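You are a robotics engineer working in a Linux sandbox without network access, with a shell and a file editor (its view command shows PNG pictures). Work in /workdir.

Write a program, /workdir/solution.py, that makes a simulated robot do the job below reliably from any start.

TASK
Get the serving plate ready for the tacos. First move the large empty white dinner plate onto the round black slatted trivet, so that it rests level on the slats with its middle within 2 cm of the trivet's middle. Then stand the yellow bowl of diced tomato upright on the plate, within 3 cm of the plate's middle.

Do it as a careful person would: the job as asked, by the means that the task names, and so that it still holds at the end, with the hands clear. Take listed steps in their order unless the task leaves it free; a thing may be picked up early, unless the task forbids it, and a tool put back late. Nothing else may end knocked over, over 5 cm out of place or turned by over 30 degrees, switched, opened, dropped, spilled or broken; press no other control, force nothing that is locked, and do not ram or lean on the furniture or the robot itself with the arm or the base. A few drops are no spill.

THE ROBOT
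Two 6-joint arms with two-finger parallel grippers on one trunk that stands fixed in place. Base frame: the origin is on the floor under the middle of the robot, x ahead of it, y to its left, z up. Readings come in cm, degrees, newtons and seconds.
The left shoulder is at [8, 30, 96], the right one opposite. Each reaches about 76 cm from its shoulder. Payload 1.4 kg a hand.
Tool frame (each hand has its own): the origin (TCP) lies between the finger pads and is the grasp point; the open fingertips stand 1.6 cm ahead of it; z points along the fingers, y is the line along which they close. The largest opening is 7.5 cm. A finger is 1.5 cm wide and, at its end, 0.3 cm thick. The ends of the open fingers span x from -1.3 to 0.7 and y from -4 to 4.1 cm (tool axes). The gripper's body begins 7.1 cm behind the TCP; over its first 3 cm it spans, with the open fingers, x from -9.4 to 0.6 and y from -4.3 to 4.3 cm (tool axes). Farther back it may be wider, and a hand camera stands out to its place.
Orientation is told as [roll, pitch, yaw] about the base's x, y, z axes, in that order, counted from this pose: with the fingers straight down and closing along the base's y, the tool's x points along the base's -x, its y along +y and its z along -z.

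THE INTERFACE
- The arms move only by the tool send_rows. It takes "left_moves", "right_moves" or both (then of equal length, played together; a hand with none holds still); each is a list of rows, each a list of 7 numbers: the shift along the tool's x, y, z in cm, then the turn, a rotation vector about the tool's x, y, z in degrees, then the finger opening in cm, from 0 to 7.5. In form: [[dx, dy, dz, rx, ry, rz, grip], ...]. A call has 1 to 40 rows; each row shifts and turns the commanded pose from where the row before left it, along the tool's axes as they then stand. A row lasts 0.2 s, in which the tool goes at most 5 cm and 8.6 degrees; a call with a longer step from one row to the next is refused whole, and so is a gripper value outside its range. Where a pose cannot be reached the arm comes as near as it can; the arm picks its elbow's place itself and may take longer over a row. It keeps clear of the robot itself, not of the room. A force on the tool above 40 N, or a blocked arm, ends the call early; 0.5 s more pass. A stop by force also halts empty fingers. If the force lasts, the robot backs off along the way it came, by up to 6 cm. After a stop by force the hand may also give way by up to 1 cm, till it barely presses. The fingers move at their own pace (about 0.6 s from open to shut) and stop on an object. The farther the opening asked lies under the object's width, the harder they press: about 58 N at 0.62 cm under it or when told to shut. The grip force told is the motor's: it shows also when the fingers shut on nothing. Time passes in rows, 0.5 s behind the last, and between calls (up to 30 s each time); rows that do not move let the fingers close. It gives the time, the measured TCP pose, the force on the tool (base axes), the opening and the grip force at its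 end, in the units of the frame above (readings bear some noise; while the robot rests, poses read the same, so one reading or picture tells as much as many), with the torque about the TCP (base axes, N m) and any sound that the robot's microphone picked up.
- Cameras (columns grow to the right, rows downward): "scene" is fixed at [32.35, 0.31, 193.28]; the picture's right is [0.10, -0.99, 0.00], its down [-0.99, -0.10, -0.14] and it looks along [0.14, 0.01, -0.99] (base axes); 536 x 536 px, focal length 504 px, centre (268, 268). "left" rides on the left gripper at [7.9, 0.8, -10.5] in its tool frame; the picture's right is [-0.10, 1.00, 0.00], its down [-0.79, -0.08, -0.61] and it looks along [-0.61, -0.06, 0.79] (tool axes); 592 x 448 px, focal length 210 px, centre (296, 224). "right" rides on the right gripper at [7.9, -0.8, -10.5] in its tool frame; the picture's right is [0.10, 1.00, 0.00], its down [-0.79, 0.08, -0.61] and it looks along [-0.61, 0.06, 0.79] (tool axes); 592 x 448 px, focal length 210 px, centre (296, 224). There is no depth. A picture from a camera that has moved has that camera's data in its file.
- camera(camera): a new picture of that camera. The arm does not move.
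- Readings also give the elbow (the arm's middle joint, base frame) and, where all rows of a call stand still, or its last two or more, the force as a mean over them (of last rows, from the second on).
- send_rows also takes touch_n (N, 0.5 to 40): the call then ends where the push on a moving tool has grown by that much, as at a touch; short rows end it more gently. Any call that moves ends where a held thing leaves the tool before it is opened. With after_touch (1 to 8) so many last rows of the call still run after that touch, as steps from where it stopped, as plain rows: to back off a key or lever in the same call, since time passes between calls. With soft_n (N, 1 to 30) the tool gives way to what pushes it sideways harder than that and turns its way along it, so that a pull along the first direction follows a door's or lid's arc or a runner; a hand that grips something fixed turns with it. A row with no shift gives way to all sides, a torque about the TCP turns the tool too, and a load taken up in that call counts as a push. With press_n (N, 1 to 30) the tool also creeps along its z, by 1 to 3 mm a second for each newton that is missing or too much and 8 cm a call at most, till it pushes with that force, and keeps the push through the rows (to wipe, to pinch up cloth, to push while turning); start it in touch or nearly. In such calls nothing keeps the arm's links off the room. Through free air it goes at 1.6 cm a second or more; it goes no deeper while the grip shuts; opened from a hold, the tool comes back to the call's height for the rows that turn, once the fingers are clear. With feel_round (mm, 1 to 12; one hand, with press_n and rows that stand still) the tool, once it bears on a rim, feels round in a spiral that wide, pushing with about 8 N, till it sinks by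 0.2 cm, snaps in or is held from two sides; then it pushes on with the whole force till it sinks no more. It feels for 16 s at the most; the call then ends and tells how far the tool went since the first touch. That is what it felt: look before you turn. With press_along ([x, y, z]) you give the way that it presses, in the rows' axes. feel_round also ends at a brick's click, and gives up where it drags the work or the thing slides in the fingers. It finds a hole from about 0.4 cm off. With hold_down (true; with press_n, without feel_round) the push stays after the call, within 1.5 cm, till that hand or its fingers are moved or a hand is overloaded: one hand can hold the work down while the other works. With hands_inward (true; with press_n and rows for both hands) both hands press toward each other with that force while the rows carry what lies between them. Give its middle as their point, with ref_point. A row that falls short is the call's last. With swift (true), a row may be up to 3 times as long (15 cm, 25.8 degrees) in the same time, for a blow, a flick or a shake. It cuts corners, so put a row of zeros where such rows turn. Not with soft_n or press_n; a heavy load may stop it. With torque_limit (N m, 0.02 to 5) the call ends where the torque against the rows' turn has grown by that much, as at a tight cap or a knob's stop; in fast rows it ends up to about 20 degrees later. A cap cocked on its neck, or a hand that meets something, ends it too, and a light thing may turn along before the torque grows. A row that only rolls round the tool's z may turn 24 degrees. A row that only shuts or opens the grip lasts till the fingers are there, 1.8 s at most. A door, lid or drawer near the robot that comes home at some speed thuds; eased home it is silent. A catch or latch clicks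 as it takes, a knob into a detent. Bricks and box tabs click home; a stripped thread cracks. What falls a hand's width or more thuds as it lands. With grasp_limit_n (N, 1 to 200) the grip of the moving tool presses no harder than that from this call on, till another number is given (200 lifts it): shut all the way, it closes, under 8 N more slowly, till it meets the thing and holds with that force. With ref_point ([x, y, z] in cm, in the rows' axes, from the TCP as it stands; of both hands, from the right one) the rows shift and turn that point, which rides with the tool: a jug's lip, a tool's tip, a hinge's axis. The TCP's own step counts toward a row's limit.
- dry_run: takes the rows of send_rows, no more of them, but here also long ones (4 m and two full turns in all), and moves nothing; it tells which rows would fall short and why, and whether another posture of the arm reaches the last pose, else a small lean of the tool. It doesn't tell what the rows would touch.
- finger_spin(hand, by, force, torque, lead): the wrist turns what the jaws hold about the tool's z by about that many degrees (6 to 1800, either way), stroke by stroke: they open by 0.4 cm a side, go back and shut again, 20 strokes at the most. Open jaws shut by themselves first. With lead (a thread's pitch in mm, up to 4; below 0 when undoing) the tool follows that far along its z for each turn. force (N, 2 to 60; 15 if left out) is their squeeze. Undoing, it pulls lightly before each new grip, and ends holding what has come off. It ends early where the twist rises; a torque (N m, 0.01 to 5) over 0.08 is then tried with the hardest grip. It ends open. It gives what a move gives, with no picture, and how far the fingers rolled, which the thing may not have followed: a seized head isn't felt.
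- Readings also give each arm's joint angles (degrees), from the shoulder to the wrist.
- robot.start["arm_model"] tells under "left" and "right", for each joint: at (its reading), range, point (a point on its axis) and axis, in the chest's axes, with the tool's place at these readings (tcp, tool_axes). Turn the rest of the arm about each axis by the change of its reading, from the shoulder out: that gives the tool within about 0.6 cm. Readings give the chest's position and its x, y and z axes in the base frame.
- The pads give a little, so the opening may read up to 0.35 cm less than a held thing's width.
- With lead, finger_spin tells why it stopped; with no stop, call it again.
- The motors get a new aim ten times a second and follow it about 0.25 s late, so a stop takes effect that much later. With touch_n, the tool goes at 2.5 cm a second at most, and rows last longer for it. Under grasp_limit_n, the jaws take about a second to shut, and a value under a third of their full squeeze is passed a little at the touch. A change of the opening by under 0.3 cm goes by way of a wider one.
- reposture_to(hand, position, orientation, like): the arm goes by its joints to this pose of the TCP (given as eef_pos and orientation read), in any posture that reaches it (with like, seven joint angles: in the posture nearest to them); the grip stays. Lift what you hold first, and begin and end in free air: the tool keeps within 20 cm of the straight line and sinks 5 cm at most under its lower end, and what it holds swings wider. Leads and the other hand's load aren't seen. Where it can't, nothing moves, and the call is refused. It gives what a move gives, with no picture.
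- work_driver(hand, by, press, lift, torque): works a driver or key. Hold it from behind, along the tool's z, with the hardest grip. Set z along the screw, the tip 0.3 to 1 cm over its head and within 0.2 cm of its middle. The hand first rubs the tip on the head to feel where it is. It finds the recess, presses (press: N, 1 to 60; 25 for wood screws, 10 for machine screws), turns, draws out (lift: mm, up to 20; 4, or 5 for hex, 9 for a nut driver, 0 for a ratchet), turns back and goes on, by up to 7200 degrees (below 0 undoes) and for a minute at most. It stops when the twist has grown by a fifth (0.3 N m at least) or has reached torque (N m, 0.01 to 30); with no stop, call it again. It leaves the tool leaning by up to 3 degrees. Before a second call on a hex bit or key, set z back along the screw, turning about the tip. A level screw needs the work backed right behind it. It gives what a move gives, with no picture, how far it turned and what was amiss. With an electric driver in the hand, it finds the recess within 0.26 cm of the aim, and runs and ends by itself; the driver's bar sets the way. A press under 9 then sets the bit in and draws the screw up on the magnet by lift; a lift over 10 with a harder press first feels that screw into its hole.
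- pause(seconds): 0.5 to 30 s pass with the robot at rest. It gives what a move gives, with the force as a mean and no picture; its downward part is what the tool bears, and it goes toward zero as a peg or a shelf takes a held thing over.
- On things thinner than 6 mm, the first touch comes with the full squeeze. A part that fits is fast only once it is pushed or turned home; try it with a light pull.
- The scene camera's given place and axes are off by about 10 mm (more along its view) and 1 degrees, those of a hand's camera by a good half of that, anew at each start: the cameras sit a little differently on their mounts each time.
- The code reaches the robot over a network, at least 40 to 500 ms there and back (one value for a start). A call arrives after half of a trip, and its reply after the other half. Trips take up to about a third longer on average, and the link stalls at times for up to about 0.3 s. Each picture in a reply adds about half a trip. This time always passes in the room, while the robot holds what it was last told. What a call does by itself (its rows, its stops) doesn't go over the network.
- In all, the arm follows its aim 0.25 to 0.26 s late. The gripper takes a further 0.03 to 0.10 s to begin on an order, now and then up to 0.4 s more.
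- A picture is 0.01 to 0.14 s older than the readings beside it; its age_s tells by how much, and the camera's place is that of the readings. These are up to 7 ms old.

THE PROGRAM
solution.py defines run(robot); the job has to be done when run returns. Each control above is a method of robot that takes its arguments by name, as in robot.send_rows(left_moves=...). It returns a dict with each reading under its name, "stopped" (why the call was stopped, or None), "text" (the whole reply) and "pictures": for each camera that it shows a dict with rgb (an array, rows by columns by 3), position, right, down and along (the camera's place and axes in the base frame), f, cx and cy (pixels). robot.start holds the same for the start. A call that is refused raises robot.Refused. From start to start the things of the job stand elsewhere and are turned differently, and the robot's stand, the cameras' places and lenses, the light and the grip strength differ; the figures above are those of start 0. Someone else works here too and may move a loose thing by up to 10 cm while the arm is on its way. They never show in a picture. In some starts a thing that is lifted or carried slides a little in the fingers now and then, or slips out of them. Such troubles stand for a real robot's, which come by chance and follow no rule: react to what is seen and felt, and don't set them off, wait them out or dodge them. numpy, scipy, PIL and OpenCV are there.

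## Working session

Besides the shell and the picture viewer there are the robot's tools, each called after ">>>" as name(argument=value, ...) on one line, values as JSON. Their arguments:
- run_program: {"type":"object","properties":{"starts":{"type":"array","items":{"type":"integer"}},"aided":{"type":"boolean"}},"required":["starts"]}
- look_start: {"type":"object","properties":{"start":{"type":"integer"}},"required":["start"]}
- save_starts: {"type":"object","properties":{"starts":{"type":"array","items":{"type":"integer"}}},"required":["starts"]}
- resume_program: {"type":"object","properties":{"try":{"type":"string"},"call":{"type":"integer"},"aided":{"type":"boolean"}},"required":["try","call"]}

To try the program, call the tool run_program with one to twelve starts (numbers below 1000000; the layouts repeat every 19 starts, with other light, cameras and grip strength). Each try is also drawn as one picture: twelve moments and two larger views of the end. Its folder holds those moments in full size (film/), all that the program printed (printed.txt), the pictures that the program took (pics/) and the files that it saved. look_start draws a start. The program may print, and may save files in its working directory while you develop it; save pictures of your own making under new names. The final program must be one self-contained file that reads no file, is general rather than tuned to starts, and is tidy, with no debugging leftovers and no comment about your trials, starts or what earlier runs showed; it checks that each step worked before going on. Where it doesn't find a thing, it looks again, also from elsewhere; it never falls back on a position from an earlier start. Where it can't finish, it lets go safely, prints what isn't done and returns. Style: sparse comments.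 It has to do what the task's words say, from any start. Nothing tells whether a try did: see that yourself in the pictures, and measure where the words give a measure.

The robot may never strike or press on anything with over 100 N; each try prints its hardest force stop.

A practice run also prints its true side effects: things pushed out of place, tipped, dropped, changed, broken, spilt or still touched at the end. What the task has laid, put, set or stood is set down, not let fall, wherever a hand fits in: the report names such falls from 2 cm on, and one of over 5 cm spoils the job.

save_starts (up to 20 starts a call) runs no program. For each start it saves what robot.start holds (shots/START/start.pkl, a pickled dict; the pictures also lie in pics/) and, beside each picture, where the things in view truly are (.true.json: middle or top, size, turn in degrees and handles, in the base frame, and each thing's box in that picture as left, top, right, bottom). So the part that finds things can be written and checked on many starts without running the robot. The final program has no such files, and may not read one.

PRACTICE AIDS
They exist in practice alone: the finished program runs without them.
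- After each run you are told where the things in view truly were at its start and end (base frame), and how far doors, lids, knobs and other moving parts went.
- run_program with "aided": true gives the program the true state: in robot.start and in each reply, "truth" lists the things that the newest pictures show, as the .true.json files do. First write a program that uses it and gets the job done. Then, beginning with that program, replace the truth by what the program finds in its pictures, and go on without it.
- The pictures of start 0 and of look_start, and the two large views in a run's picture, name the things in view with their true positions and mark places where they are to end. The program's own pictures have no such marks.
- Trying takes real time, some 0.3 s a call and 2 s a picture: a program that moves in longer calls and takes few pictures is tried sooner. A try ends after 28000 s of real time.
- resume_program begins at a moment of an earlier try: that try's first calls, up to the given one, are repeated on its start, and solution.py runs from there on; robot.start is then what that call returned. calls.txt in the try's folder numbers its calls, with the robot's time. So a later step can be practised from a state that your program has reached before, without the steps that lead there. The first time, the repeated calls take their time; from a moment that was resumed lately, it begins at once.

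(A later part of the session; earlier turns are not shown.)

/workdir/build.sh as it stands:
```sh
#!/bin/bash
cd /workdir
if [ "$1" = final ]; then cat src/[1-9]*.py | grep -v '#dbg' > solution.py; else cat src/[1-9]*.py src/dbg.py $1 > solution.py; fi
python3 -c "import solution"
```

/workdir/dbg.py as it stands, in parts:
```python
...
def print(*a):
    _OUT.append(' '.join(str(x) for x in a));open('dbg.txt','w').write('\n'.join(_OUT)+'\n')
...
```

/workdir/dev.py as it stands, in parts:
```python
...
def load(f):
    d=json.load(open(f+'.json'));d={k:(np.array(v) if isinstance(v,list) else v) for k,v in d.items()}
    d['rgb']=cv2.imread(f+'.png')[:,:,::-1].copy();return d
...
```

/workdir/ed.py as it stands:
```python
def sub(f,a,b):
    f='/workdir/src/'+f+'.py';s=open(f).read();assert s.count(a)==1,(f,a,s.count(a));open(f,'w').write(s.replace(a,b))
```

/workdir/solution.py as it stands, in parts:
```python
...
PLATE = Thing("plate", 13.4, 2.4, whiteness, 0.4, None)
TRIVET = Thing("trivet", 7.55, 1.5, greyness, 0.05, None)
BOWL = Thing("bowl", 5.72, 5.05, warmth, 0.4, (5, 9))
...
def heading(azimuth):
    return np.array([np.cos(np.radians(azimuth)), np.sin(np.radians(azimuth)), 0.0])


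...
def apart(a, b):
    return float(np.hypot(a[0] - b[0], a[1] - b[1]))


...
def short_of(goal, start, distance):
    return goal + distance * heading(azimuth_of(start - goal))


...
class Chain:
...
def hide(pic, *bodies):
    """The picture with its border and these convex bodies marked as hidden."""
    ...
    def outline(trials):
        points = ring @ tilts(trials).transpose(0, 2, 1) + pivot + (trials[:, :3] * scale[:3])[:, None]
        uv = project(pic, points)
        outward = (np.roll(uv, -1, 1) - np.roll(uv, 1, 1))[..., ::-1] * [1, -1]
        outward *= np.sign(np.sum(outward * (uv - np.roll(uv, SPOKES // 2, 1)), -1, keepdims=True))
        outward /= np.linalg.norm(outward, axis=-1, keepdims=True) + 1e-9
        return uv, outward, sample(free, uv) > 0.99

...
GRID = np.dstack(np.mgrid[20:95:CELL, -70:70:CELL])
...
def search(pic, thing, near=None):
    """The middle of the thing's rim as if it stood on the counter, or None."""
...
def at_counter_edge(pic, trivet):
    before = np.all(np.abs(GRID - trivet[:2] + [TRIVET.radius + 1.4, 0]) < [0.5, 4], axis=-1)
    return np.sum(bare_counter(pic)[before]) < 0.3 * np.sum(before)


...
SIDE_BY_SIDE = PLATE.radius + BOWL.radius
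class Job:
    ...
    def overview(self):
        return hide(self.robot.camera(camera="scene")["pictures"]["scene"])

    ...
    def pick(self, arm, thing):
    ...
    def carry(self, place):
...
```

View /workdir/runs/038_start115/film.png

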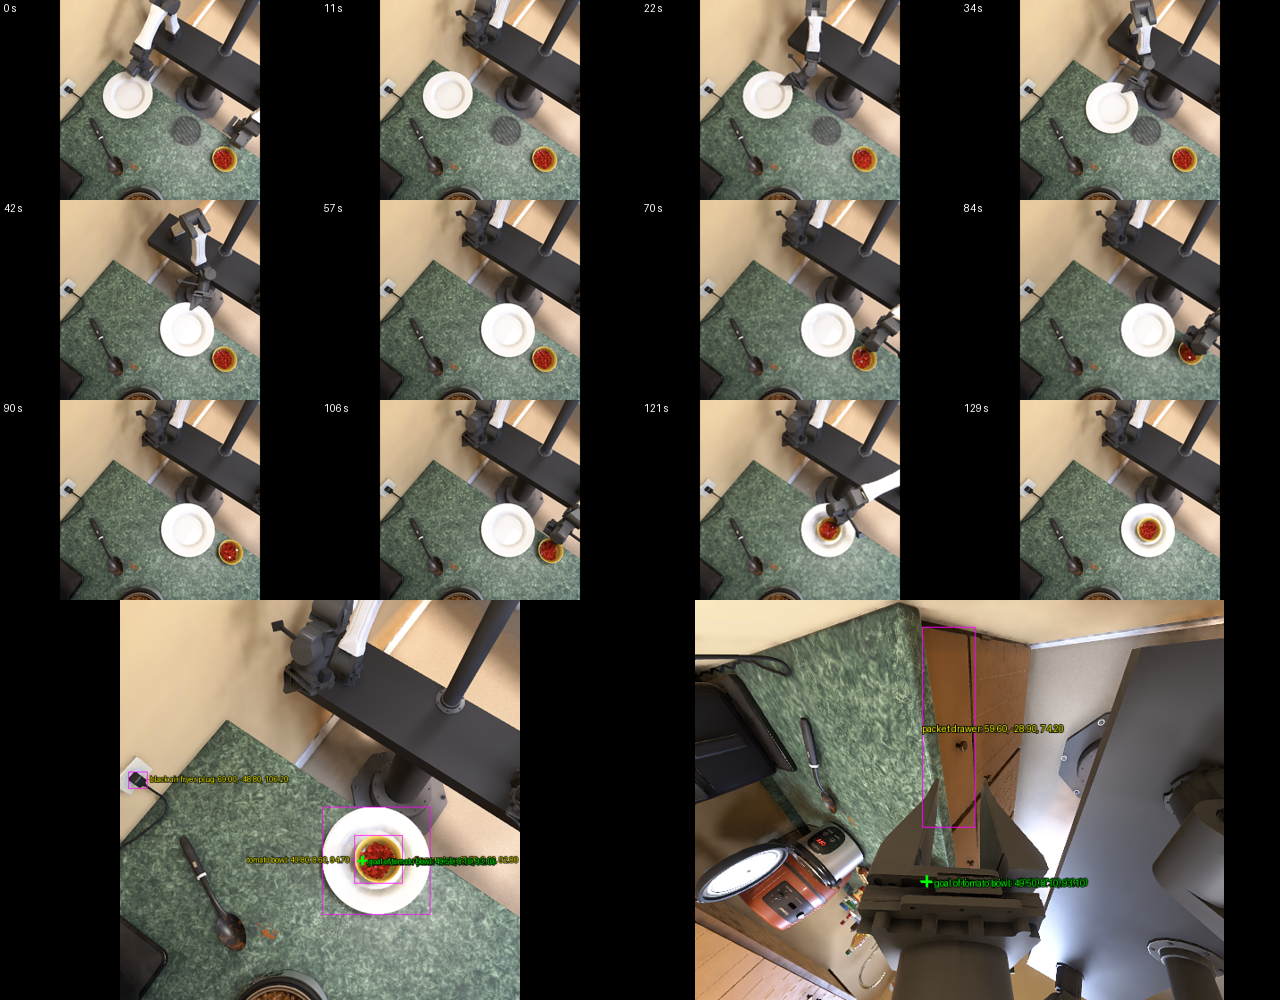

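```bash
cd /workdir && ls runs/038_start115/pics | grep png | tr '\n' ' '; echo; ls runs/038_start112/pics | grep png | tr '\n' ' '; python3 - <<'E'
import json,glob,numpy as np
from PIL import Image
import solution as S
for d in ('038_start112','038_start115','036_start104'):
    print(d)
    for f in sorted(glob.glob(f'runs/{d}/pics/*_scene.png')):
        j=json.load(open(f[:-4]+'.json'))
        pic={k:(np.array(v) if isinstance(v,list) else v) for k,v in j.items()}
        pic['rgb']=np.array(Image.open(f).convert('RGB'))
        try:
            pic=S.hide(pic)
            print(' ',f[-13:-10],[None if (p:=S.search(pic,t)) is None else np.round(p[:2],1).tolist() for t in (S.PLATE,S.TRIVET,S.BOWL)])
        except Exception as e: print(e,list(j)); break
E
```

```text
000_left.png 000_right.png 000_scene.png 007_scene.png 009_right.png 012_right.png 014_right.png 016_right.png 020_right.png 023_right.png 025_right.png 028_right.png 029_scene.png 031_right.png 032_scene.png 034_right.png 035_scene.png 037_right.png 039_scene.png 043_right.png 046_scene.png 048_left.png 051_left.png 053_left.png 055_left.png 062_left.png 063_scene.png 070_scene.png 072_left.png 075_left.png 077_left.png 079_left.png 083_left.png 085_left.png 086_scene.png 088_left.png 091_left.png 093_left.png 095_left.png 100_left.png 103_scene.png 
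000_left.png 000_right.png 000_scene.png 007_scene.png 009_right.png 012_right.png 014_right.png 018_scene.png 020_right.png 023_right.png 026_right.png 028_right.png 032_right.png 034_right.png 037_right.png 038_scene.png 040_right.png 041_scene.png 043_right.png 044_scene.png 046_right.png 049_scene.png 053_right.png 057_scene.png 059_left.png 062_left.png 064_left.png 066_left.png 070_left.png 071_scene.png 073_left.png 076_left.png 078_left.png 080_left.png 085_left.png 088_scene.png 038_start112
  000 [[52.5, -16.8], [55.8, 15.5], [52.9, 36.2]]
  007 [[52.5, -16.8], [55.8, 15.5], [52.9, 36.2]]
  018 [[54.2, -22.7], [55.8, 15.5], [52.9, 36.2]]
  038 [[54.3, -6.8], [55.8, 15.5], [52.9, 36.2]]
  041 [[54.4, 2.4], None, [52.9, 36.2]]
  044 [[55.5, 14.9], None, [52.9, 36.2]]
  049 [[55.4, 15.2], None, [52.9, 36.2]]
  057 [[55.4, 15.2], None, [52.9, 36.2]]
  071 [[55.4, 15.1], None, [53.0, 35.9]]
  088 [[55.4, 15.2], None, [55.1, 15.0]]
038_start115
  000 [[49.9, -26.4], [47.5, 10.4], [48.9, 32.8]]
  007 [[49.9, -26.4], [47.5, 10.4], [48.8, 32.7]]
  029 [[48.0, -11.5], [47.5, 10.4], [48.8, 32.8]]
  032 [[48.0, -2.3], None, [48.8, 32.8]]
  035 [[46.7, 10.0], None, [48.9, 32.7]]
  039 [[46.7, 10.5], None, [48.8, 32.7]]
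  046 [[46.7, 10.5], None, [48.8, 32.7]]
  063 [[46.7, 10.5], None, [48.2, 32.8]]
  070 [[46.7, 10.5], None, [44.3, 33.5]]
  086 [[46.8, 10.5], None, [43.7, 33.2]]
  103 [[46.7, 10.5], None, [47.0, 11.0]]
036_start104
  000 [[47.0, -16.7], [45.6, 9.4], [56.6, 28.7]]
  006 [[47.0, -16.7], [45.6, 9.4], [56.6, 28.7]]
  017 [[53.2, -22.2], [45.6, 9.4], [56.6, 28.7]]
  037 [[51.0, -11.6], [45.6, 9.4], [56.6, 28.7]]
  040 [[48.3, -3.3], None, [56.6, 28.7]]
  043 [[45.4, 8.7], None, [56.6, 28.7]]
  047 [[45.3, 9.2], None, [56.6, 28.7]]
  054 [[45.2, 9.2], None, [56.6, 28.7]]
  071 [[45.2, 9.1], None, [56.8, 28.5]]
  088 [[45.2, 9.2], None, [45.3, 9.4]]
```

```bash
cd /workdir && cp solution.py final_v2.py && grep -n "def place_bowl" -A 16 src/6job.py && grep -n "def at_counter_edge" -A 4 src/*.py && grep -n "The feature falls" src/*.py
```

```text
272:    def place_bowl(self):
273-        plate = self.at[PLATE]
274-        arm, relay = self.route(BOWL, plate)
275-        if relay is not None:
276-            return self.shift(arm, BOWL, relay)
277-        self.pick(arm, BOWL)
278-        load = self.load
279-        if apart(self.at[BOWL], plate) > SIDE_BY_SIDE + 4:
280-            self.carry(short_of(plate, self.at[BOWL], SIDE_BY_SIDE + 2.5))
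281-        if apart(self.find_plate(self.overview(), plate), plate) > 1.5:
282-            raise Setback("the plate is not where it was")
283-        if load.bite < self.least_bite:
284-            self.least_bite -= 0.25
285-            raise Setback("the bowl has slid in the fingers")
286-        goal = plate + 1.2 * self.tippy * heading(0)
287-        pic = self.carry(short_of(goal, self.at[BOWL], 3.5))
288-        for height in (2.0, 1.0):
src/3vis.py:187:def at_counter_edge(pic, trivet):
src/3vis.py-188-    before = np.all(np.abs(GRID - trivet[:2] + [TRIVET.radius + 1.4, 0]) < [0.5, 4], axis=-1)
src/3vis.py-189-    note('edge %.2f'%np.mean(bare_counter(pic)[before]))  #dbg
src/3vis.py-190-    return np.sum(bare_counter(pic)[before]) < 0.3 * np.sum(before)
src/3vis.py-191-
src/1head.py:39:# The feature falls by about contrast across the outline; wall is the side's lean at the rim and its radius of curvature.
```

```bash
cd /workdir && python3 - <<'E'
from ed import sub
sub('6job','''    def place_bowl(self):
        plate = self.at[PLATE]
''','''    def raising_spot(self):
        """Where the bowl goes up to pass over the plate's rim: beside the plate, and not at the counter's edge."""
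        spot = short_of(self.at[PLATE], self.at[BOWL], SIDE_BY_SIDE + 2.5)
        if at_counter_edge(self.overview(), spot):
            spot = short_of(self.at[PLATE], spot + 6 * heading(0), SIDE_BY_SIDE + 2.5)
        return spot

    def place_bowl(self):
        plate, bowl = self.at[PLATE], self.at[BOWL]
''')
sub('6job','''        self.pick(arm, BOWL)
        load = self.load
        if apart(self.at[BOWL], plate) > SIDE_BY_SIDE + 4:
            self.carry(short_of(plate, self.at[BOWL], SIDE_BY_SIDE + 2.5))
''','''        spot = self.raising_spot()
        self.pick(arm, BOWL)
        load = self.load
        if apart(bowl, plate) > SIDE_BY_SIDE and apart(bowl, spot) > 2.5:
            self.carry(spot)
''')
sub('6job','short_of(goal, self.at[BOWL], 3.5)','short_of(goal, spot, 3.5)')
sub('3vis','''def at_counter_edge(pic, trivet):
    before = np.all(np.abs(GRID - trivet[:2] + [TRIVET.radius + 1.4, 0]) < [0.5, 4], axis=-1)''','''def at_counter_edge(pic, place):
    """Whether the counter ends less than 9 cm before this place."""
    before = np.all(np.abs(GRID - place[:2] + [9, 0]) < [0.5, 4], axis=-1)''')
sub('1head',"# The feature falls by about contrast across the outline; wall is the side's lean at the rim and its radius of curvature.","# contrast: about how much the feature falls across the outline.\n# wall: the side's lean at the rim and its radius of curvature.")
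E
./build.sh final && awk 'length>120' solution.py; tail -3 solution.py
```

```text
def run(robot):
    Job(robot).work()
```

>>> run_program(starts=[124,125,126,127,128,129,130,131,132,133,134,135])

```text
start 124: the program ran to its end; ended at 126 s after 66 calls; force stops 0; side effects: none; picture: runs/039_start124/film.png
truly, at the start (base frame, cm): dinner plate middle [48.0, -21.4, 91.2], turned -9.0 degrees; trivet middle [51.2, 8.7, 90.8], turned -24.0 degrees; tomato bowl middle [57.0, 28.8, 92.6], turned -14.0 degrees; packet drawer middle [54.6, -33.9, 74.2], slid to 0.0 (shut 0.0, open 34.0); utensil drawer middle [54.6, 50.6, 74.2], slid to 0.0 (shut 0.0, open 34.0); linen drawer middle [54.6, 8.4, 74.2], slid to 0.0 (shut 0.0, open 34.0); small bowl middle [67.0, 54.5, 92.0], turned -90.0 degrees
truly, at the end (base frame, cm): dinner plate middle [51.2, 8.8, 92.8], turned 18.0 degrees; trivet middle [51.2, 8.7, 90.8], turned -24.0 degrees; tomato bowl middle [52.1, 8.5, 94.7], turned -47.0 degrees; packet drawer middle [54.6, -33.9, 74.2], slid to 0.0 (shut 0.0, open 34.0); black air fryer plug middle [64.0, -53.8, 106.2], turned -180.0 degrees
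truly, parts that move: packet drawer slides from 0 (shut) to 340 (open) mm: 0 at the start, 0 to 0 on the way, 0 at the end; utensil drawer slides from 0 (shut) to 340 (open) mm: 0 at the start, 0 to 0 on the way, 0 at the end; linen drawer slides from 0 (shut) to 340 (open) mm: 0 at the start, 0 to 0 on the way, 0 at the end; cook button slides from 0 (shut) to 2 (open) mm: -0 at the start, -0 to -0 on the way, -0 at the end; lid release button slides from 0 (shut) to 4 (open) mm: -0 at the start, -0 to -0 on the way, -0 at the end; warm button slides from 0 (shut) to 2 (open) mm: -0 at the start, -0 to -0 on the way, -0 at the end
Done: the plate is on the trivet and the bowl stands on the plate.

start 125: the program ran to its end; ended at 103 s after 68 calls; force stops 0; side effects: none; picture: runs/039_start125/film.png
truly, at the start (base frame, cm): dinner plate middle [53.5, -31.7, 91.2], turned 0.0 degrees; trivet middle [47.5, -5.3, 90.8], turned 150.0 degrees; tomato bowl middle [63.1, 34.4, 92.6], turned 172.0 degrees; packet drawer middle [59.6, -38.9, 74.2], slid to 0.0 (shut 0.0, open 34.0); utensil drawer middle [59.6, 45.6, 74.2], slid to 0.0 (shut 0.0, open 34.0); linen drawer middle [59.6, 3.4, 74.2], slid to 0.0 (shut 0.0, open 34.0)
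truly, at the end (base frame, cm): dinner plate middle [48.0, -5.6, 92.8], turned 31.0 degrees; tomato bowl middle [48.8, -5.9, 94.7], turned 124.0 degrees
truly, parts that move: packet drawer slides from 0 (shut) to 340 (open) mm: 0 at the start, 0 to 0 on the way, 0 at the end; utensil drawer slides from 0 (shut) to 340 (open) mm: 0 at the start, 0 to 0 on the way, 0 at the end; linen drawer slides from 0 (shut) to 340 (open) mm: 0 at the start, 0 to 0 on the way, 0 at the end; lid release button slides from 0 (shut) to 4 (open) mm: -0 at the start, -0 to -0 on the way, -0 at the end; cook button slides from 0 (shut) to 2 (open) mm: -0 at the start, -0 to -0 on the way, -0 at the end; warm button slides from 0 (shut) to 2 (open) mm: -0 at the start, -0 to -0 on the way, -0 at the end
Done: the plate is on the trivet and the bowl stands on the plate.

start 126: the program ran to its end; ended at 91 s after 66 calls; force stops 0; side effects: none; picture: runs/039_start126/film.png
truly, at the start (base frame, cm): dinner plate middle [49.1, -39.7, 91.2], turned -89.0 degrees; trivet middle [42.9, 5.5, 90.8], turned -91.0 degrees; tomato bowl middle [54.9, 30.1, 92.6], turned 76.0 degrees; utensil drawer middle [54.6, 45.6, 74.2], slid to 0.0 (shut 0.0, open 34.0); packet drawer middle [54.6, -38.9, 74.2], slid to 0.0 (shut 0.0, open 34.0); linen drawer middle [54.6, 3.4, 74.2], slid to 0.0 (shut 0.0, open 34.0); small bowl middle [67.0, 49.5, 92.0], turned -90.0 degrees
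truly, at the end (base frame, cm): dinner plate middle [43.5, 5.4, 92.8], turned -34.0 degrees; tomato bowl middle [44.7, 5.6, 94.7], turned 44.0 degrees; packet drawer middle [54.6, -38.9, 74.2], slid to 0.0 (shut 0.0, open 34.0); black air fryer plug middle [64.0, -58.8, 106.2], turned -180.0 degrees
truly, parts that move: utensil drawer slides from 0 (shut) to 340 (open) mm: 0 at the start, 0 to 0 on the way, 0 at the end; packet drawer slides from 0 (shut) to 340 (open) mm: 0 at the start, 0 to 0 on the way, 0 at the end; linen drawer slides from 0 (shut) to 340 (open) mm: 0 at the start, 0 to 0 on the way, 0 at the end; lid release button slides from 0 (shut) to 4 (open) mm: -0 at the start, -0 to -0 on the way, -0 at the end
Done: the plate is on the trivet and the bowl stands on the plate.

start 127: the program ran to its end; ended at 120 s after 65 calls; force stops 0; side effects: none; picture: runs/039_start127/film.png
truly, at the start (base frame, cm): dinner plate middle [50.0, -38.6, 91.2], turned 94.0 degrees; trivet middle [45.1, -3.1, 90.8], turned -80.0 degrees; tomato bowl middle [56.2, 15.2, 92.6], turned 26.0 degrees; packet drawer middle [54.6, -38.9, 74.2], slid to 0.0 (shut 0.0, open 34.0); utensil drawer middle [54.6, 45.6, 74.2], slid to 0.0 (shut 0.0, open 34.0); linen drawer middle [54.6, 3.4, 74.2], slid to 0.0 (shut 0.0, open 34.0); small bowl middle [67.0, 49.5, 92.0], turned -90.0 degrees
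truly, at the end (base frame, cm): dinner plate middle [45.8, -3.6, 92.8], turned 140.0 degrees; tomato bowl middle [47.1, -3.8, 94.7], turned -15.0 degrees; packet drawer middle [54.6, -38.9, 74.2], slid to 0.0 (shut 0.0, open 34.0); black air fryer plug middle [64.0, -58.8, 106.2], turned -180.0 degrees
truly, parts that move: packet drawer slides from 0 (shut) to 340 (open) mm: 0 at the start, 0 to 0 on the way, 0 at the end; utensil drawer slides from 0 (shut) to 340 (open) mm: 0 at the start, 0 to 0 on the way, 0 at the end; linen drawer slides from 0 (shut) to 340 (open) mm: 0 at the start, 0 to 0 on the way, 0 at the end; lid release button slides from 0 (shut) to 4 (open) mm: -0 at the start, -0 to -0 on the way, -0 at the end; cook button slides from 0 (shut) to 2 (open) mm: -0 at the start, -0 to -0 on the way, -0 at the end; warm button slides from 0 (shut) to 2 (open) mm: -0 at the start, -0 to -0 on the way, -0 at the end
Done: the plate is on the trivet and the bowl stands on the plate.

start 128: the program ran to its end; ended at 129 s after 70 calls; force stops 0; side effects: none; picture: runs/039_start128/film.png
truly, at the start (base frame, cm): dinner plate middle [47.8, -28.7, 91.2], turned 171.0 degrees; trivet middle [49.1, 3.7, 90.8], turned 39.0 degrees; tomato bowl middle [52.7, 34.2, 92.6], turned -144.0 degrees; black air fryer plug middle [64.0, -48.8, 106.2], turned -180.0 degrees; cooking spoon middle [75.5, -21.5, 91.5], turned 68.0 degrees; packet drawer middle [54.6, -28.9, 74.2], slid to 0.0 (shut 0.0, open 34.0); linen drawer middle [54.6, 13.4, 74.2], slid to 0.0 (shut 0.0, open 34.0); utensil drawer middle [54.6, 55.6, 74.2], slid to 0.0 (shut 0.0, open 34.0)
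truly, at the end (base frame, cm): dinner plate middle [48.4, 3.6, 92.8], turned -154.0 degrees; tomato bowl middle [48.3, 3.3, 94.7], turned 173.0 degrees; black air fryer plug middle [64.0, -48.8, 106.2], turned -180.0 degrees; packet drawer middle [54.6, -28.9, 74.2], slid to 0.0 (shut 0.0, open 34.0); linen drawer middle [54.6, 13.4, 74.2], slid to 0.0 (shut 0.0, open 34.0)
truly, parts that move: packet drawer slides from 0 (shut) to 340 (open) mm: 0 at the start, 0 to 0 on the way, 0 at the end; linen drawer slides from 0 (shut) to 340 (open) mm: 0 at the start, 0 to 0 on the way, 0 at the end; utensil drawer slides from 0 (shut) to 340 (open) mm: 0 at the start, 0 to 0 on the way, 0 at the end; cook button slides from 0 (shut) to 2 (open) mm: -0 at the start, -0 to -0 on the way, -0 at the end; lid release button slides from 0 (shut) to 4 (open) mm: -0 at the start, -0 to -0 on the way, -0 at the end; warm button slides from 0 (shut) to 2 (open) mm: -0 at the start, -0 to -0 on the way, -0 at the end
Done: the plate is on the trivet and the bowl stands on the plate.

start 129: the program ran to its end; ended at 148 s after 100 calls; force stops 0; side effects: none; picture: runs/039_start129/film.png
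truly, at the start (base frame, cm): dinner plate middle [53.6, -16.2, 91.2], turned 5.0 degrees; trivet middle [59.9, 22.1, 90.8], turned 37.0 degrees; tomato bowl middle [56.2, 40.9, 92.6], turned 82.0 degrees; packet drawer middle [59.6, -28.9, 74.2], slid to 0.0 (shut 0.0, open 34.0); linen drawer middle [59.6, 13.4, 74.2], slid to 0.0 (shut 0.0, open 34.0); utensil drawer middle [59.6, 55.6, 74.2], slid to 0.0 (shut 0.0, open 34.0)
truly, at the end (base frame, cm): dinner plate middle [59.7, 22.3, 92.8], turned 36.0 degrees; tomato bowl middle [59.0, 22.0, 94.7], turned 30.0 degrees
truly, parts that move: packet drawer slides from 0 (shut) to 340 (open) mm: 0 at the start, 0 to 0 on the way, 0 at the end; linen drawer slides from 0 (shut) to 340 (open) mm: 0 at the start, 0 to 0 on the way, 0 at the end; utensil drawer slides from 0 (shut) to 340 (open) mm: 0 at the start, 0 to 0 on the way, 0 at the end; lid release button slides from 0 (shut) to 4 (open) mm: -0 at the start, -0 to -0 on the way, -0 at the end; cook button slides from 0 (shut) to 2 (open) mm: -0 at the start, -0 to -0 on the way, -0 at the end
Done: the plate is on the trivet and the bowl stands on the plate.

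start 130: the program ran to its end; ended at 96 s after 74 calls; force stops 0; side effects: none; picture: runs/039_start130/film.png
truly, at the start (base frame, cm): dinner plate middle [49.1, -20.3, 91.2], turned -90.0 degrees; trivet middle [41.0, 6.6, 90.8], turned -89.0 degrees; tomato bowl middle [45.1, 29.5, 92.6], turned -159.0 degrees; packet drawer middle [54.6, -33.9, 74.2], slid to 0.0 (shut 0.0, open 34.0); utensil drawer middle [54.6, 50.6, 74.2], slid to 0.0 (shut 0.0, open 34.0); linen drawer middle [54.6, 8.4, 74.2], slid to 0.0 (shut 0.0, open 34.0); small bowl middle [67.0, 54.5, 92.0], turned -90.0 degrees
truly, at the end (base frame, cm): dinner plate middle [41.2, 6.7, 92.8], turned -46.0 degrees; tomato bowl middle [42.3, 6.7, 94.7], turned 165.0 degrees; packet drawer middle [54.6, -33.9, 74.2], slid to 0.0 (shut 0.0, open 34.0); black air fryer plug middle [64.0, -53.8, 106.2], turned -180.0 degrees
truly, parts that move: packet drawer slides from 0 (shut) to 340 (open) mm: 0 at the start, 0 to 0 on the way, 0 at the end; utensil drawer slides from 0 (shut) to 340 (open) mm: 0 at the start, 0 to 0 on the way, 0 at the end; linen drawer slides from 0 (shut) to 340 (open) mm: 0 at the start, 0 to 0 on the way, 0 at the end; cook button slides from 0 (shut) to 2 (open) mm: -0 at the start, -0 to -0 on the way, -0 at the end; lid release button slides from 0 (shut) to 4 (open) mm: -0 at the start, -0 to -0 on the way, -0 at the end
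Setback: the plate is not where it was
Done: the plate is on the trivet and the bowl stands on the plate.

start 131: the program ran to its end; ended at 109 s after 76 calls; force stops 0; side effects: none; picture: runs/039_start131/film.png
truly, at the start (base frame, cm): dinner plate middle [51.4, -15.7, 91.2], turned 174.0 degrees; trivet middle [54.5, 17.0, 90.8], turned 80.0 degrees; tomato bowl middle [51.6, 37.9, 92.6], turned 117.0 degrees; packet drawer middle [59.6, -28.9, 74.2], slid to 0.0 (shut 0.0, open 34.0); linen drawer middle [59.6, 13.4, 74.2], slid to 0.0 (shut 0.0, open 34.0); utensil drawer middle [59.6, 55.6, 74.2], slid to 0.0 (shut 0.0, open 34.0)
truly, at the end (base frame, cm): dinner plate middle [54.1, 17.2, 92.8], turned -156.0 degrees; tomato bowl middle [53.9, 17.0, 94.7], turned 89.0 degrees
truly, parts that move: packet drawer slides from 0 (shut) to 340 (open) mm: 0 at the start, 0 to 0 on the way, 0 at the end; linen drawer slides from 0 (shut) to 340 (open) mm: 0 at the start, 0 to 0 on the way, 0 at the end; utensil drawer slides from 0 (shut) to 340 (open) mm: 0 at the start, 0 to 0 on the way, 0 at the end; lid release button slides from 0 (shut) to 4 (open) mm: -0 at the start, -0 to -0 on the way, -0 at the end; cook button slides from 0 (shut) to 2 (open) mm: -0 at the start, -0 to -0 on the way, -0 at the end
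Done: the plate is on the trivet and the bowl stands on the plate.

start 132: the program ran to its end; ended at 112 s after 66 calls; force stops 0; side effects: none; picture: runs/039_start132/film.png
truly, at the start (base frame, cm): dinner plate middle [52.6, -31.1, 91.2], turned 3.0 degrees; trivet middle [51.2, -1.6, 90.8], turned -59.0 degrees; tomato bowl middle [53.3, 25.7, 92.6], turned 64.0 degrees; packet drawer middle [59.6, -33.9, 74.2], slid to 0.0 (shut 0.0, open 34.0); utensil drawer middle [59.6, 50.6, 74.2], slid to 0.0 (shut 0.0, open 34.0); linen drawer middle [59.6, 8.4, 74.2], slid to 0.0 (shut 0.0, open 34.0)
truly, at the end (base frame, cm): dinner plate middle [51.8, -1.8, 92.8], turned 37.0 degrees; tomato bowl middle [52.5, -1.9, 94.7], turned 24.0 degrees; packet drawer middle [59.6, -33.9, 74.2], slid to 0.0 (shut 0.0, open 34.0)
truly, parts that move: packet drawer slides from 0 (shut) to 340 (open) mm: 0 at the start, 0 to 0 on the way, 0 at the end; utensil drawer slides from 0 (shut) to 340 (open) mm: 0 at the start, 0 to 0 on the way, 0 at the end; linen drawer slides from 0 (shut) to 340 (open) mm: 0 at the start, 0 to 0 on the way, 0 at the end; cook button slides from 0 (shut) to 2 (open) mm: -0 at the start, -0 to -0 on the way, -0 at the end; lid release button slides from 0 (shut) to 4 (open) mm: -0 at the start, -0 to -0 on the way, -0 at the end; warm button slides from 0 (shut) to 2 (open) mm: -0 at the start, -0 to -0 on the way, -0 at the end
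Done: the plate is on the trivet and the bowl stands on the plate.

start 133: the program ran to its end; ended at 120 s after 68 calls; force stops 0; side effects: none; picture: runs/039_start133/film.png
truly, at the start (base frame, cm): dinner plate middle [52.1, -25.7, 91.2], turned 10.0 degrees; trivet middle [49.3, 6.3, 90.8], turned -169.0 degrees; tomato bowl middle [64.2, 26.3, 92.6], turned 43.0 degrees; packet drawer middle [59.6, -33.9, 74.2], slid to 0.0 (shut 0.0, open 34.0); utensil drawer middle [59.6, 50.6, 74.2], slid to 0.0 (shut 0.0, open 34.0); linen drawer middle [59.6, 8.4, 74.2], slid to 0.0 (shut 0.0, open 34.0)
truly, at the end (base frame, cm): dinner plate middle [49.4, 6.6, 92.8], turned 36.0 degrees; tomato bowl middle [50.6, 5.9, 94.7], turned 15.0 degrees
truly, parts that move: packet drawer slides from 0 (shut) to 340 (open) mm: 0 at the start, 0 to 0 on the way, 0 at the end; utensil drawer slides from 0 (shut) to 340 (open) mm: 0 at the start, 0 to 0 on the way, 0 at the end; linen drawer slides from 0 (shut) to 340 (open) mm: 0 at the start, 0 to 0 on the way, 0 at the end; lid release button slides from 0 (shut) to 4 (open) mm: -0 at the start, -0 to -0 on the way, -0 at the end
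Done: the plate is on the trivet and the bowl stands on the plate.

start 134: the program ran to its end; ended at 95 s after 67 calls; force stops 0; side effects: none; picture: runs/039_start134/film.png
truly, at the start (base frame, cm): dinner plate middle [52.3, -28.8, 91.2], turned 14.0 degrees; trivet middle [49.9, 7.9, 90.8], turned 71.0 degrees; tomato bowl middle [51.3, 30.1, 92.6], turned 29.0 degrees; packet drawer middle [59.6, -28.9, 74.2], slid to 0.0 (shut 0.0, open 34.0); linen drawer middle [59.6, 13.4, 74.2], slid to 0.0 (shut 0.0, open 34.0); utensil drawer middle [59.6, 55.6, 74.2], slid to 0.0 (shut 0.0, open 34.0)
truly, at the end (base frame, cm): dinner plate middle [49.7, 7.4, 92.8], turned 50.0 degrees; tomato bowl middle [49.8, 7.2, 94.7], turned -1.0 degrees; packet drawer middle [59.6, -28.9, 74.2], slid to 0.0 (shut 0.0, open 34.0)
truly, parts that move: packet drawer slides from 0 (shut) to 340 (open) mm: 0 at the start, 0 to 0 on the way, 0 at the end; linen drawer slides from 0 (shut) to 340 (open) mm: 0 at the start, 0 to 0 on the way, 0 at the end; utensil drawer slides from 0 (shut) to 340 (open) mm: 0 at the start, 0 to 0 on the way, 0 at the end; lid release button slides from 0 (shut) to 4 (open) mm: -0 at the start, -0 to -0 on the way, -0 at the end
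Done: the plate is on the trivet and the bowl stands on the plate.

start 135: the program ran to its end; ended at 102 s after 67 calls; force stops 0; side effects: none; picture: runs/039_start135/film.png
truly, at the start (base frame, cm): dinner plate middle [52.3, -35.3, 91.2], turned 73.0 degrees; trivet middle [47.5, -2.0, 90.8], turned 124.0 degrees; tomato bowl middle [46.1, 18.7, 92.6], turned 140.0 degrees; packet drawer middle [59.6, -38.9, 74.2], slid to 0.0 (shut 0.0, open 34.0); utensil drawer middle [59.6, 45.6, 74.2], slid to 0.0 (shut 0.0, open 34.0); linen drawer middle [59.6, 3.4, 74.2], slid to 0.0 (shut 0.0, open 34.0)
truly, at the end (base frame, cm): dinner plate middle [48.0, -2.0, 92.8], turned 114.0 degrees; tomato bowl middle [49.5, -2.2, 94.7], turned 113.0 degrees
truly, parts that move: packet drawer slides from 0 (shut) to 340 (open) mm: 0 at the start, 0 to 0 on the way, 0 at the end; utensil drawer slides from 0 (shut) to 340 (open) mm: 0 at the start, 0 to 0 on the way, 0 at the end; linen drawer slides from 0 (shut) to 340 (open) mm: 0 at the start, 0 to 0 on the way, 0 at the end; lid release button slides from 0 (shut) to 4 (open) mm: -0 at the start, -0 to -0 on the way, -0 at the end; cook button slides from 0 (shut) to 2 (open) mm: -0 at the start, -0 to -0 on the way, -0 at the end; warm button slides from 0 (shut) to 2 (open) mm: -0 at the start, -0 to -0 on the way, -0 at the end
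Done: the plate is on the trivet and the bowl stands on the plate.
```

>>> run_program(starts=[136,137,138,139,140,141,142,143,144,145,146,147])

```text
start 136: the program ran to its end; ended at 101 s after 68 calls; force stops 0; side effects: none; picture: runs/040_start136/film.png
truly, at the start (base frame, cm): dinner plate middle [51.2, -31.9, 91.2], turned 94.0 degrees; trivet middle [55.1, 3.7, 90.8], turned 130.0 degrees; tomato bowl middle [52.8, 30.7, 92.6], turned 137.0 degrees; packet drawer middle [59.6, -33.9, 74.2], slid to 0.0 (shut 0.0, open 34.0); utensil drawer middle [59.6, 50.6, 74.2], slid to 0.0 (shut 0.0, open 34.0); linen drawer middle [59.6, 8.4, 74.2], slid to 0.0 (shut 0.0, open 34.0)
truly, at the end (base frame, cm): dinner plate middle [54.9, 3.7, 92.8], turned 131.0 degrees; tomato bowl middle [54.6, 3.6, 94.7], turned 104.0 degrees
truly, parts that move: packet drawer slides from 0 (shut) to 340 (open) mm: 0 at the start, 0 to 0 on the way, 0 at the end; utensil drawer slides from 0 (shut) to 340 (open) mm: 0 at the start, 0 to 0 on the way, 0 at the end; linen drawer slides from 0 (shut) to 340 (open) mm: 0 at the start, 0 to 0 on the way, 0 at the end; lid release button slides from 0 (shut) to 4 (open) mm: -0 at the start, -0 to -0 on the way, -0 at the end; cook button slides from 0 (shut) to 2 (open) mm: -0 at the start, -0 to -0 on the way, -0 at the end; warm button slides from 0 (shut) to 2 (open) mm: -0 at the start, -0 to -0 on the way, -0 at the end
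Done: the plate is on the trivet and the bowl stands on the plate.

start 137: the program ran to its end; ended at 96 s after 66 calls; force stops 0; side effects: none; picture: runs/040_start137/film.png
truly, at the start (base frame, cm): dinner plate middle [47.0, -34.1, 91.2], turned -84.0 degrees; trivet middle [43.2, -1.5, 90.8], turned 132.0 degrees; tomato bowl middle [50.8, 26.3, 92.6], turned -102.0 degrees; utensil drawer middle [54.6, 45.6, 74.2], slid to 0.0 (shut 0.0, open 34.0); black air fryer plug middle [64.0, -58.8, 106.2], turned -180.0 degrees; small bowl middle [67.0, 49.5, 92.0], turned -90.0 degrees; packet drawer middle [54.6, -38.9, 74.2], slid to 0.0 (shut 0.0, open 34.0)
truly, at the end (base frame, cm): dinner plate middle [43.6, -1.6, 92.8], turned -38.0 degrees; tomato bowl middle [44.7, -1.8, 94.7], turned -141.0 degrees; packet drawer middle [54.6, -38.9, 74.2], slid to 0.0 (shut 0.0, open 34.0); utensil drawer middle [54.6, 45.6, 74.2], slid to 0.0 (shut 0.0, open 34.0); black air fryer plug middle [64.0, -58.8, 106.2], turned -180.0 degrees
truly, parts that move: utensil drawer slides from 0 (shut) to 340 (open) mm: 0 at the start, 0 to 0 on the way, 0 at the end; packet drawer slides from 0 (shut) to 340 (open) mm: 0 at the start, 0 to 0 on the way, 0 at the end; linen drawer slides from 0 (shut) to 340 (open) mm: 0 at the start, 0 to 0 on the way, 0 at the end; lid release button slides from 0 (shut) to 4 (open) mm: -0 at the start, -0 to -0 on the way, -0 at the end; cook button slides from 0 (shut) to 2 (open) mm: -0 at the start, -0 to -0 on the way, -0 at the end
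Done: the plate is on the trivet and the bowl stands on the plate.

start 138: the program ran to its end; ended at 91 s after 64 calls; force stops 0; side effects: none; picture: runs/040_start138/film.png
truly, at the start (base frame, cm): dinner plate middle [55.2, -27.7, 91.2], turned -2.0 degrees; trivet middle [55.2, 4.5, 90.8], turned 104.0 degrees; tomato bowl middle [55.4, 26.2, 92.6], turned -180.0 degrees; utensil drawer middle [64.6, 50.6, 74.2], slid to 0.0 (shut 0.0, open 34.0); linen drawer middle [64.6, 8.4, 74.2], slid to 0.0 (shut 0.0, open 34.0); packet drawer middle [64.6, -33.9, 74.2], slid to 0.0 (shut 0.0, open 34.0); small bowl middle [77.0, 54.5, 92.0], turned -90.0 degrees
truly, at the end (base frame, cm): dinner plate middle [55.0, 4.3, 92.8], turned 29.0 degrees; tomato bowl middle [55.0, 4.2, 94.7], turned 153.0 degrees
truly, parts that move: utensil drawer slides from 0 (shut) to 340 (open) mm: 0 at the start, 0 to 0 on the way, 0 at the end; linen drawer slides from 0 (shut) to 340 (open) mm: 0 at the start, 0 to 0 on the way, 0 at the end; packet drawer slides from 0 (shut) to 340 (open) mm: 0 at the start, 0 to 0 on the way, 0 at the end; lid release button slides from 0 (shut) to 4 (open) mm: -0 at the start, -0 to -0 on the way, -0 at the end; cook button slides from 0 (shut) to 2 (open) mm: -0 at the start, -0 to -0 on the way, -0 at the end
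Done: the plate is on the trivet and the bowl stands on the plate.

start 139: the program ran to its end; ended at 127 s after 67 calls; force stops 0; side effects: none; picture: runs/040_start139/film.png
truly, at the start (base frame, cm): dinner plate middle [47.0, -41.4, 91.2], turned -173.0 degrees; trivet middle [50.5, -11.3, 90.8], turned 60.0 degrees; tomato bowl middle [55.0, 29.2, 92.6], turned 37.0 degrees; utensil drawer middle [54.6, 40.6, 74.2], slid to 0.0 (shut 0.0, open 34.0); packet drawer middle [54.6, -43.9, 74.2], slid to 0.0 (shut 0.0, open 34.0); small bowl middle [67.0, 44.5, 92.0], turned -90.0 degrees; linen drawer middle [54.6, -1.6, 74.2], slid to 0.0 (shut 0.0, open 34.0)
truly, at the end (base frame, cm): dinner plate middle [50.7, -11.0, 92.8], turned -134.0 degrees; tomato bowl middle [51.3, -11.1, 94.7], turned -6.0 degrees; packet drawer middle [54.6, -43.9, 74.2], slid to 0.0 (shut 0.0, open 34.0); small bowl middle [67.0, 44.5, 92.0], turned -90.0 degrees
truly, parts that move: utensil drawer slides from 0 (shut) to 340 (open) mm: 0 at the start, 0 to 0 on the way, 0 at the end; packet drawer slides from 0 (shut) to 340 (open) mm: 0 at the start, 0 to 0 on the way, 0 at the end; linen drawer slides from 0 (shut) to 340 (open) mm: 0 at the start, 0 to 0 on the way, 0 at the end; cook button slides from 0 (shut) to 2 (open) mm: -0 at the start, -0 to -0 on the way, -0 at the end; lid release button slides from 0 (shut) to 4 (open) mm: -0 at the start, -0 to -0 on the way, -0 at the end; warm button slides from 0 (shut) to 2 (open) mm: -0 at the start, -0 to -0 on the way, -0 at the end
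Done: the plate is on the trivet and the bowl stands on the plate.

start 140: the program ran to its end; ended at 108 s after 66 calls; force stops 0; side effects: none; picture: runs/040_start140/film.png
truly, at the start (base frame, cm): dinner plate middle [47.1, -29.1, 91.2], turned -166.0 degrees; trivet middle [52.8, -0.4, 90.8], turned -100.0 degrees; tomato bowl middle [42.9, 31.8, 92.6], turned 87.0 degrees; black air fryer plug middle [64.0, -53.8, 106.2], turned -180.0 degrees; utensil drawer middle [54.6, 50.6, 74.2], slid to 0.0 (shut 0.0, open 34.0); linen drawer middle [54.6, 8.4, 74.2], slid to 0.0 (shut 0.0, open 34.0); packet drawer middle [54.6, -33.9, 74.2], slid to 0.0 (shut 0.0, open 34.0)
truly, at the end (base frame, cm): dinner plate middle [53.1, -0.4, 92.8], turned -136.0 degrees; tomato bowl middle [54.2, -0.7, 94.7], turned 44.0 degrees; packet drawer middle [54.6, -33.9, 74.2], slid to 0.0 (shut 0.0, open 34.0); black air fryer plug middle [64.0, -53.8, 106.2], turned -180.0 degrees
truly, parts that move: utensil drawer slides from 0 (shut) to 340 (open) mm: 0 at the start, 0 to 0 on the way, 0 at the end; linen drawer slides from 0 (shut) to 340 (open) mm: 0 at the start, 0 to 0 on the way, 0 at the end; packet drawer slides from 0 (shut) to 340 (open) mm: 0 at the start, 0 to 0 on the way, 0 at the end; cook button slides from 0 (shut) to 2 (open) mm: -0 at the start, -0 to -0 on the way, -0 at the end; lid release button slides from 0 (shut) to 4 (open) mm: -0 at the start, -0 to -0 on the way, -0 at the end; warm button slides from 0 (shut) to 2 (open) mm: -0 at the start, -0 to -0 on the way, -0 at the end
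Done: the plate is on the trivet and the bowl stands on the plate.

start 141: the program ran to its end; ended at 102 s after 68 calls; force stops 0; side effects: none; picture: runs/040_start141/film.png
truly, at the start (base frame, cm): dinner plate middle [55.0, -23.0, 91.2], turned -90.0 degrees; trivet middle [54.3, 4.1, 90.8], turned 130.0 degrees; tomato bowl middle [66.0, 30.2, 92.6], turned 100.0 degrees; packet drawer middle [59.6, -28.9, 74.2], slid to 0.0 (shut 0.0, open 34.0); linen drawer middle [59.6, 13.4, 74.2], slid to 0.0 (shut 0.0, open 34.0); utensil drawer middle [59.6, 55.6, 74.2], slid to 0.0 (shut 0.0, open 34.0)
truly, at the end (base frame, cm): dinner plate middle [54.1, 3.9, 92.8], turned -63.0 degrees; tomato bowl middle [53.9, 4.2, 94.7], turned 64.0 degrees; black air fryer plug middle [69.0, -48.8, 106.2], turned -180.0 degrees
truly, parts that move: packet drawer slides from 0 (shut) to 340 (open) mm: 0 at the start, 0 to 0 on the way, 0 at the end; linen drawer slides from 0 (shut) to 340 (open) mm: 0 at the start, 0 to 0 on the way, 0 at the end; utensil drawer slides from 0 (shut) to 340 (open) mm: 0 at the start, 0 to 0 on the way, 0 at the end; cook button slides from 0 (shut) to 2 (open) mm: -0 at the start, -0 to -0 on the way, -0 at the end; lid release button slides from 0 (shut) to 4 (open) mm: -0 at the start, -0 to -0 on the way, -0 at the end; warm button slides from 0 (shut) to 2 (open) mm: -0 at the start, -0 to -0 on the way, -0 at the end
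Done: the plate is on the trivet and the bowl stands on the plate.

start 142: the program ran to its end; ended at 115 s after 67 calls; force stops 0; side effects: none; picture: runs/040_start142/film.png
truly, at the start (base frame, cm): dinner plate middle [46.3, -17.1, 91.2], turned -175.0 degrees; trivet middle [44.8, 8.5, 90.8], turned -13.0 degrees; tomato bowl middle [55.6, 27.7, 92.6], turned -78.0 degrees; packet drawer middle [54.6, -28.9, 74.2], slid to 0.0 (shut 0.0, open 34.0); linen drawer middle [54.6, 13.4, 74.2], slid to 0.0 (shut 0.0, open 34.0); utensil drawer middle [54.6, 55.6, 74.2], slid to 0.0 (shut 0.0, open 34.0)
truly, at the end (base frame, cm): dinner plate middle [45.3, 8.5, 92.8], turned -149.0 degrees; tomato bowl middle [46.3, 8.4, 94.7], turned -106.0 degrees; black air fryer plug middle [64.0, -48.8, 106.2], turned -180.0 degrees; packet drawer middle [54.6, -28.9, 74.2], slid to 0.0 (shut 0.0, open 34.0)
truly, parts that move: packet drawer slides from 0 (shut) to 340 (open) mm: 0 at the start, 0 to 0 on the way, 0 at the end; linen drawer slides from 0 (shut) to 340 (open) mm: 0 at the start, 0 to 0 on the way, 0 at the end; utensil drawer slides from 0 (shut) to 340 (open) mm: 0 at the start, 0 to 0 on the way, 0 at the end; lid release button slides from 0 (shut) to 4 (open) mm: -0 at the start, -0 to -0 on the way, -0 at the end; cook button slides from 0 (shut) to 2 (open) mm: -0 at the start, -0 to -0 on the way, -0 at the end
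Done: the plate is on the trivet and the bowl stands on the plate.

start 143: the program ran to its end; ended at 107 s after 65 calls; force stops 0; side effects: none; picture: runs/040_start143/film.png
truly, at the start (base frame, cm): dinner plate middle [48.0, -21.4, 91.2], turned -9.0 degrees; trivet middle [51.2, 8.7, 90.8], turned -24.0 degrees; tomato bowl middle [57.0, 28.8, 92.6], turned -14.0 degrees; packet drawer middle [54.6, -33.9, 74.2], slid to 0.0 (shut 0.0, open 34.0); utensil drawer middle [54.6, 50.6, 74.2], slid to 0.0 (shut 0.0, open 34.0); linen drawer middle [54.6, 8.4, 74.2], slid to 0.0 (shut 0.0, open 34.0); black air fryer plug middle [64.0, -53.8, 106.2], turned -180.0 degrees; small bowl middle [67.0, 54.5, 92.0], turned -90.0 degrees
truly, at the end (base frame, cm): dinner plate middle [51.1, 8.8, 92.8], turned 21.0 degrees; tomato bowl middle [51.0, 8.8, 94.7], turned -43.0 degrees; packet drawer middle [54.6, -33.9, 74.2], slid to 0.0 (shut 0.0, open 34.0); black air fryer plug middle [64.0, -53.8, 106.2], turned -180.0 degrees; utensil drawer middle [54.6, 50.6, 74.2], slid to 0.0 (shut 0.0, open 34.0)
truly, parts that move: packet drawer slides from 0 (shut) to 340 (open) mm: 0 at the start, 0 to 0 on the way, 0 at the end; utensil drawer slides from 0 (shut) to 340 (open) mm: 0 at the start, 0 to 0 on the way, 0 at the end; linen drawer slides from 0 (shut) to 340 (open) mm: 0 at the start, 0 to 0 on the way, 0 at the end; cook button slides from 0 (shut) to 2 (open) mm: -0 at the start, -0 to -0 on the way, -0 at the end; lid release button slides from 0 (shut) to 4 (open) mm: -0 at the start, -0 to -0 on the way, -0 at the end; warm button slides from 0 (shut) to 2 (open) mm: -0 at the start, -0 to -0 on the way, -0 at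 the end
Done: the plate is on the trivet and the bowl stands on the plate.

start 144: the program ran to its end; ended at 97 s after 70 calls; force stops 0; side effects: none; picture: runs/040_start144/film.png
truly, at the start (base frame, cm): dinner plate middle [53.5, -31.7, 91.2], turned 0.0 degrees; trivet middle [47.5, -5.3, 90.8], turned 150.0 degrees; tomato bowl middle [63.1, 34.4, 92.6], turned 172.0 degrees; packet drawer middle [59.6, -38.9, 74.2], slid to 0.0 (shut 0.0, open 34.0); utensil drawer middle [59.6, 45.6, 74.2], slid to 0.0 (shut 0.0, open 34.0); linen drawer middle [59.6, 3.4, 74.2], slid to 0.0 (shut 0.0, open 34.0)
truly, at the end (base frame, cm): dinner plate middle [48.1, -5.4, 92.8], turned 26.0 degrees; tomato bowl middle [49.1, -5.5, 94.7], turned 123.0 degrees
truly, parts that move: packet drawer slides from 0 (shut) to 340 (open) mm: 0 at the start, 0 to 0 on the way, 0 at the end; utensil drawer slides from 0 (shut) to 340 (open) mm: 0 at the start, 0 to 0 on the way, 0 at the end; linen drawer slides from 0 (shut) to 340 (open) mm: 0 at the start, 0 to 0 on the way, 0 at the end; lid release button slides from 0 (shut) to 4 (open) mm: -0 at the start, -0 to -0 on the way, -0 at the end; cook button slides from 0 (shut) to 2 (open) mm: -0 at the start, -0 to -0 on the way, -0 at the end; warm button slides from 0 (shut) to 2 (open) mm: -0 at the start, -0 to -0 on the way, -0 at the end
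Done: the plate is on the trivet and the bowl stands on the plate.

start 145: the program ran to its end; ended at 97 s after 68 calls; force stops 0; side effects: none; picture: runs/040_start145/film.png
truly, at the start (base frame, cm): dinner plate middle [49.1, -39.7, 91.2], turned -89.0 degrees; trivet middle [42.9, 5.5, 90.8], turned -91.0 degrees; tomato bowl middle [54.9, 30.1, 92.6], turned 76.0 degrees; utensil drawer middle [54.6, 45.6, 74.2], slid to 0.0 (shut 0.0, open 34.0); packet drawer middle [54.6, -38.9, 74.2], slid to 0.0 (shut 0.0, open 34.0); linen drawer middle [54.6, 3.4, 74.2], slid to 0.0 (shut 0.0, open 34.0); small bowl middle [67.0, 49.5, 92.0], turned -90.0 degrees
truly, at the end (base frame, cm): dinner plate middle [43.6, 5.4, 92.8], turned -33.0 degrees; tomato bowl middle [44.6, 5.3, 94.7], turned 40.0 degrees; packet drawer middle [54.6, -38.9, 74.2], slid to 0.0 (shut 0.0, open 34.0); black air fryer plug middle [64.0, -58.8, 106.2], turned -180.0 degrees
truly, parts that move: utensil drawer slides from 0 (shut) to 340 (open) mm: 0 at the start, 0 to 0 on the way, 0 at the end; packet drawer slides from 0 (shut) to 340 (open) mm: 0 at the start, 0 to 0 on the way, 0 at the end; linen drawer slides from 0 (shut) to 340 (open) mm: 0 at the start, 0 to 0 on the way, 0 at the end; lid release button slides from 0 (shut) to 4 (open) mm: -0 at the start, -0 to -0 on the way, -0 at the end
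Done: the plate is on the trivet and the bowl stands on the plate.

start 146: the program ran to its end; ended at 97 s after 64 calls; force stops 0; side effects: none; picture: runs/040_start146/film.png
truly, at the start (base frame, cm): dinner plate middle [50.0, -38.6, 91.2], turned 94.0 degrees; trivet middle [45.1, -3.1, 90.8], turned -80.0 degrees; tomato bowl middle [56.2, 15.2, 92.6], turned 26.0 degrees; packet drawer middle [54.6, -38.9, 74.2], slid to 0.0 (shut 0.0, open 34.0); utensil drawer middle [54.6, 45.6, 74.2], slid to 0.0 (shut 0.0, open 34.0); linen drawer middle [54.6, 3.4, 74.2], slid to 0.0 (shut 0.0, open 34.0); small bowl middle [67.0, 49.5, 92.0], turned -90.0 degrees
truly, at the end (base frame, cm): dinner plate middle [44.9, -3.4, 92.8], turned 136.0 degrees; tomato bowl middle [45.5, -3.9, 94.7], turned -5.0 degrees; packet drawer middle [54.6, -38.9, 74.2], slid to 0.0 (shut 0.0, open 34.0); black air fryer plug middle [64.0, -58.8, 106.2], turned -180.0 degrees
truly, parts that move: packet drawer slides from 0 (shut) to 340 (open) mm: 0 at the start, 0 to 0 on the way, 0 at the end; utensil drawer slides from 0 (shut) to 340 (open) mm: 0 at the start, 0 to 0 on the way, 0 at the end; linen drawer slides from 0 (shut) to 340 (open) mm: 0 at the start, 0 to 0 on the way, 0 at the end; lid release button slides from 0 (shut) to 4 (open) mm: -0 at the start, -0 to -0 on the way, -0 at the end; cook button slides from 0 (shut) to 2 (open) mm: -0 at the start, -0 to -0 on the way, -0 at the end; warm button slides from 0 (shut) to 2 (open) mm: -0 at the start, -0 to -0 on the way, -0 at the end
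Done: the plate is on the trivet and the bowl stands on the plate.

start 147: the program ran to its end; ended at 103 s after 66 calls; force stops 0; side effects: none; picture: runs/040_start147/film.png
truly, at the start (base frame, cm): dinner plate middle [47.8, -28.7, 91.2], turned 171.0 degrees; trivet middle [49.1, 3.7, 90.8], turned 39.0 degrees; tomato bowl middle [52.7, 34.2, 92.6], turned -144.0 degrees; black air fryer plug middle [64.0, -48.8, 106.2], turned -180.0 degrees; cooking spoon middle [75.5, -21.5, 91.5], turned 68.0 degrees; packet drawer middle [54.6, -28.9, 74.2], slid to 0.0 (shut 0.0, open 34.0); linen drawer middle [54.6, 13.4, 74.2], slid to 0.0 (shut 0.0, open 34.0); utensil drawer middle [54.6, 55.6, 74.2], slid to 0.0 (shut 0.0, open 34.0)
truly, at the end (base frame, cm): dinner plate middle [48.5, 3.8, 92.8], turned -154.0 degrees; tomato bowl middle [48.2, 3.8, 94.7], turned 172.0 degrees; black air fryer plug middle [64.0, -48.8, 106.2], turned -180.0 degrees; packet drawer middle [54.6, -28.9, 74.2], slid to 0.0 (shut 0.0, open 34.0)
truly, parts that move: packet drawer slides from 0 (shut) to 340 (open) mm: 0 at the start, 0 to 0 on the way, 0 at the end; linen drawer slides from 0 (shut) to 340 (open) mm: 0 at the start, 0 to 0 on the way, 0 at the end; utensil drawer slides from 0 (shut) to 340 (open) mm: 0 at the start, 0 to 0 on the way, 0 at the end; cook button slides from 0 (shut) to 2 (open) mm: -0 at the start, -0 to -0 on the way, -0 at the end; lid release button slides from 0 (shut) to 4 (open) mm: -0 at the start, -0 to -0 on the way, -0 at the end; warm button slides from 0 (shut) to 2 (open) mm: -0 at the start, -0 to -0 on the way, -0 at the end
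Done: the plate is on the trivet and the bowl stands on the plate.
```

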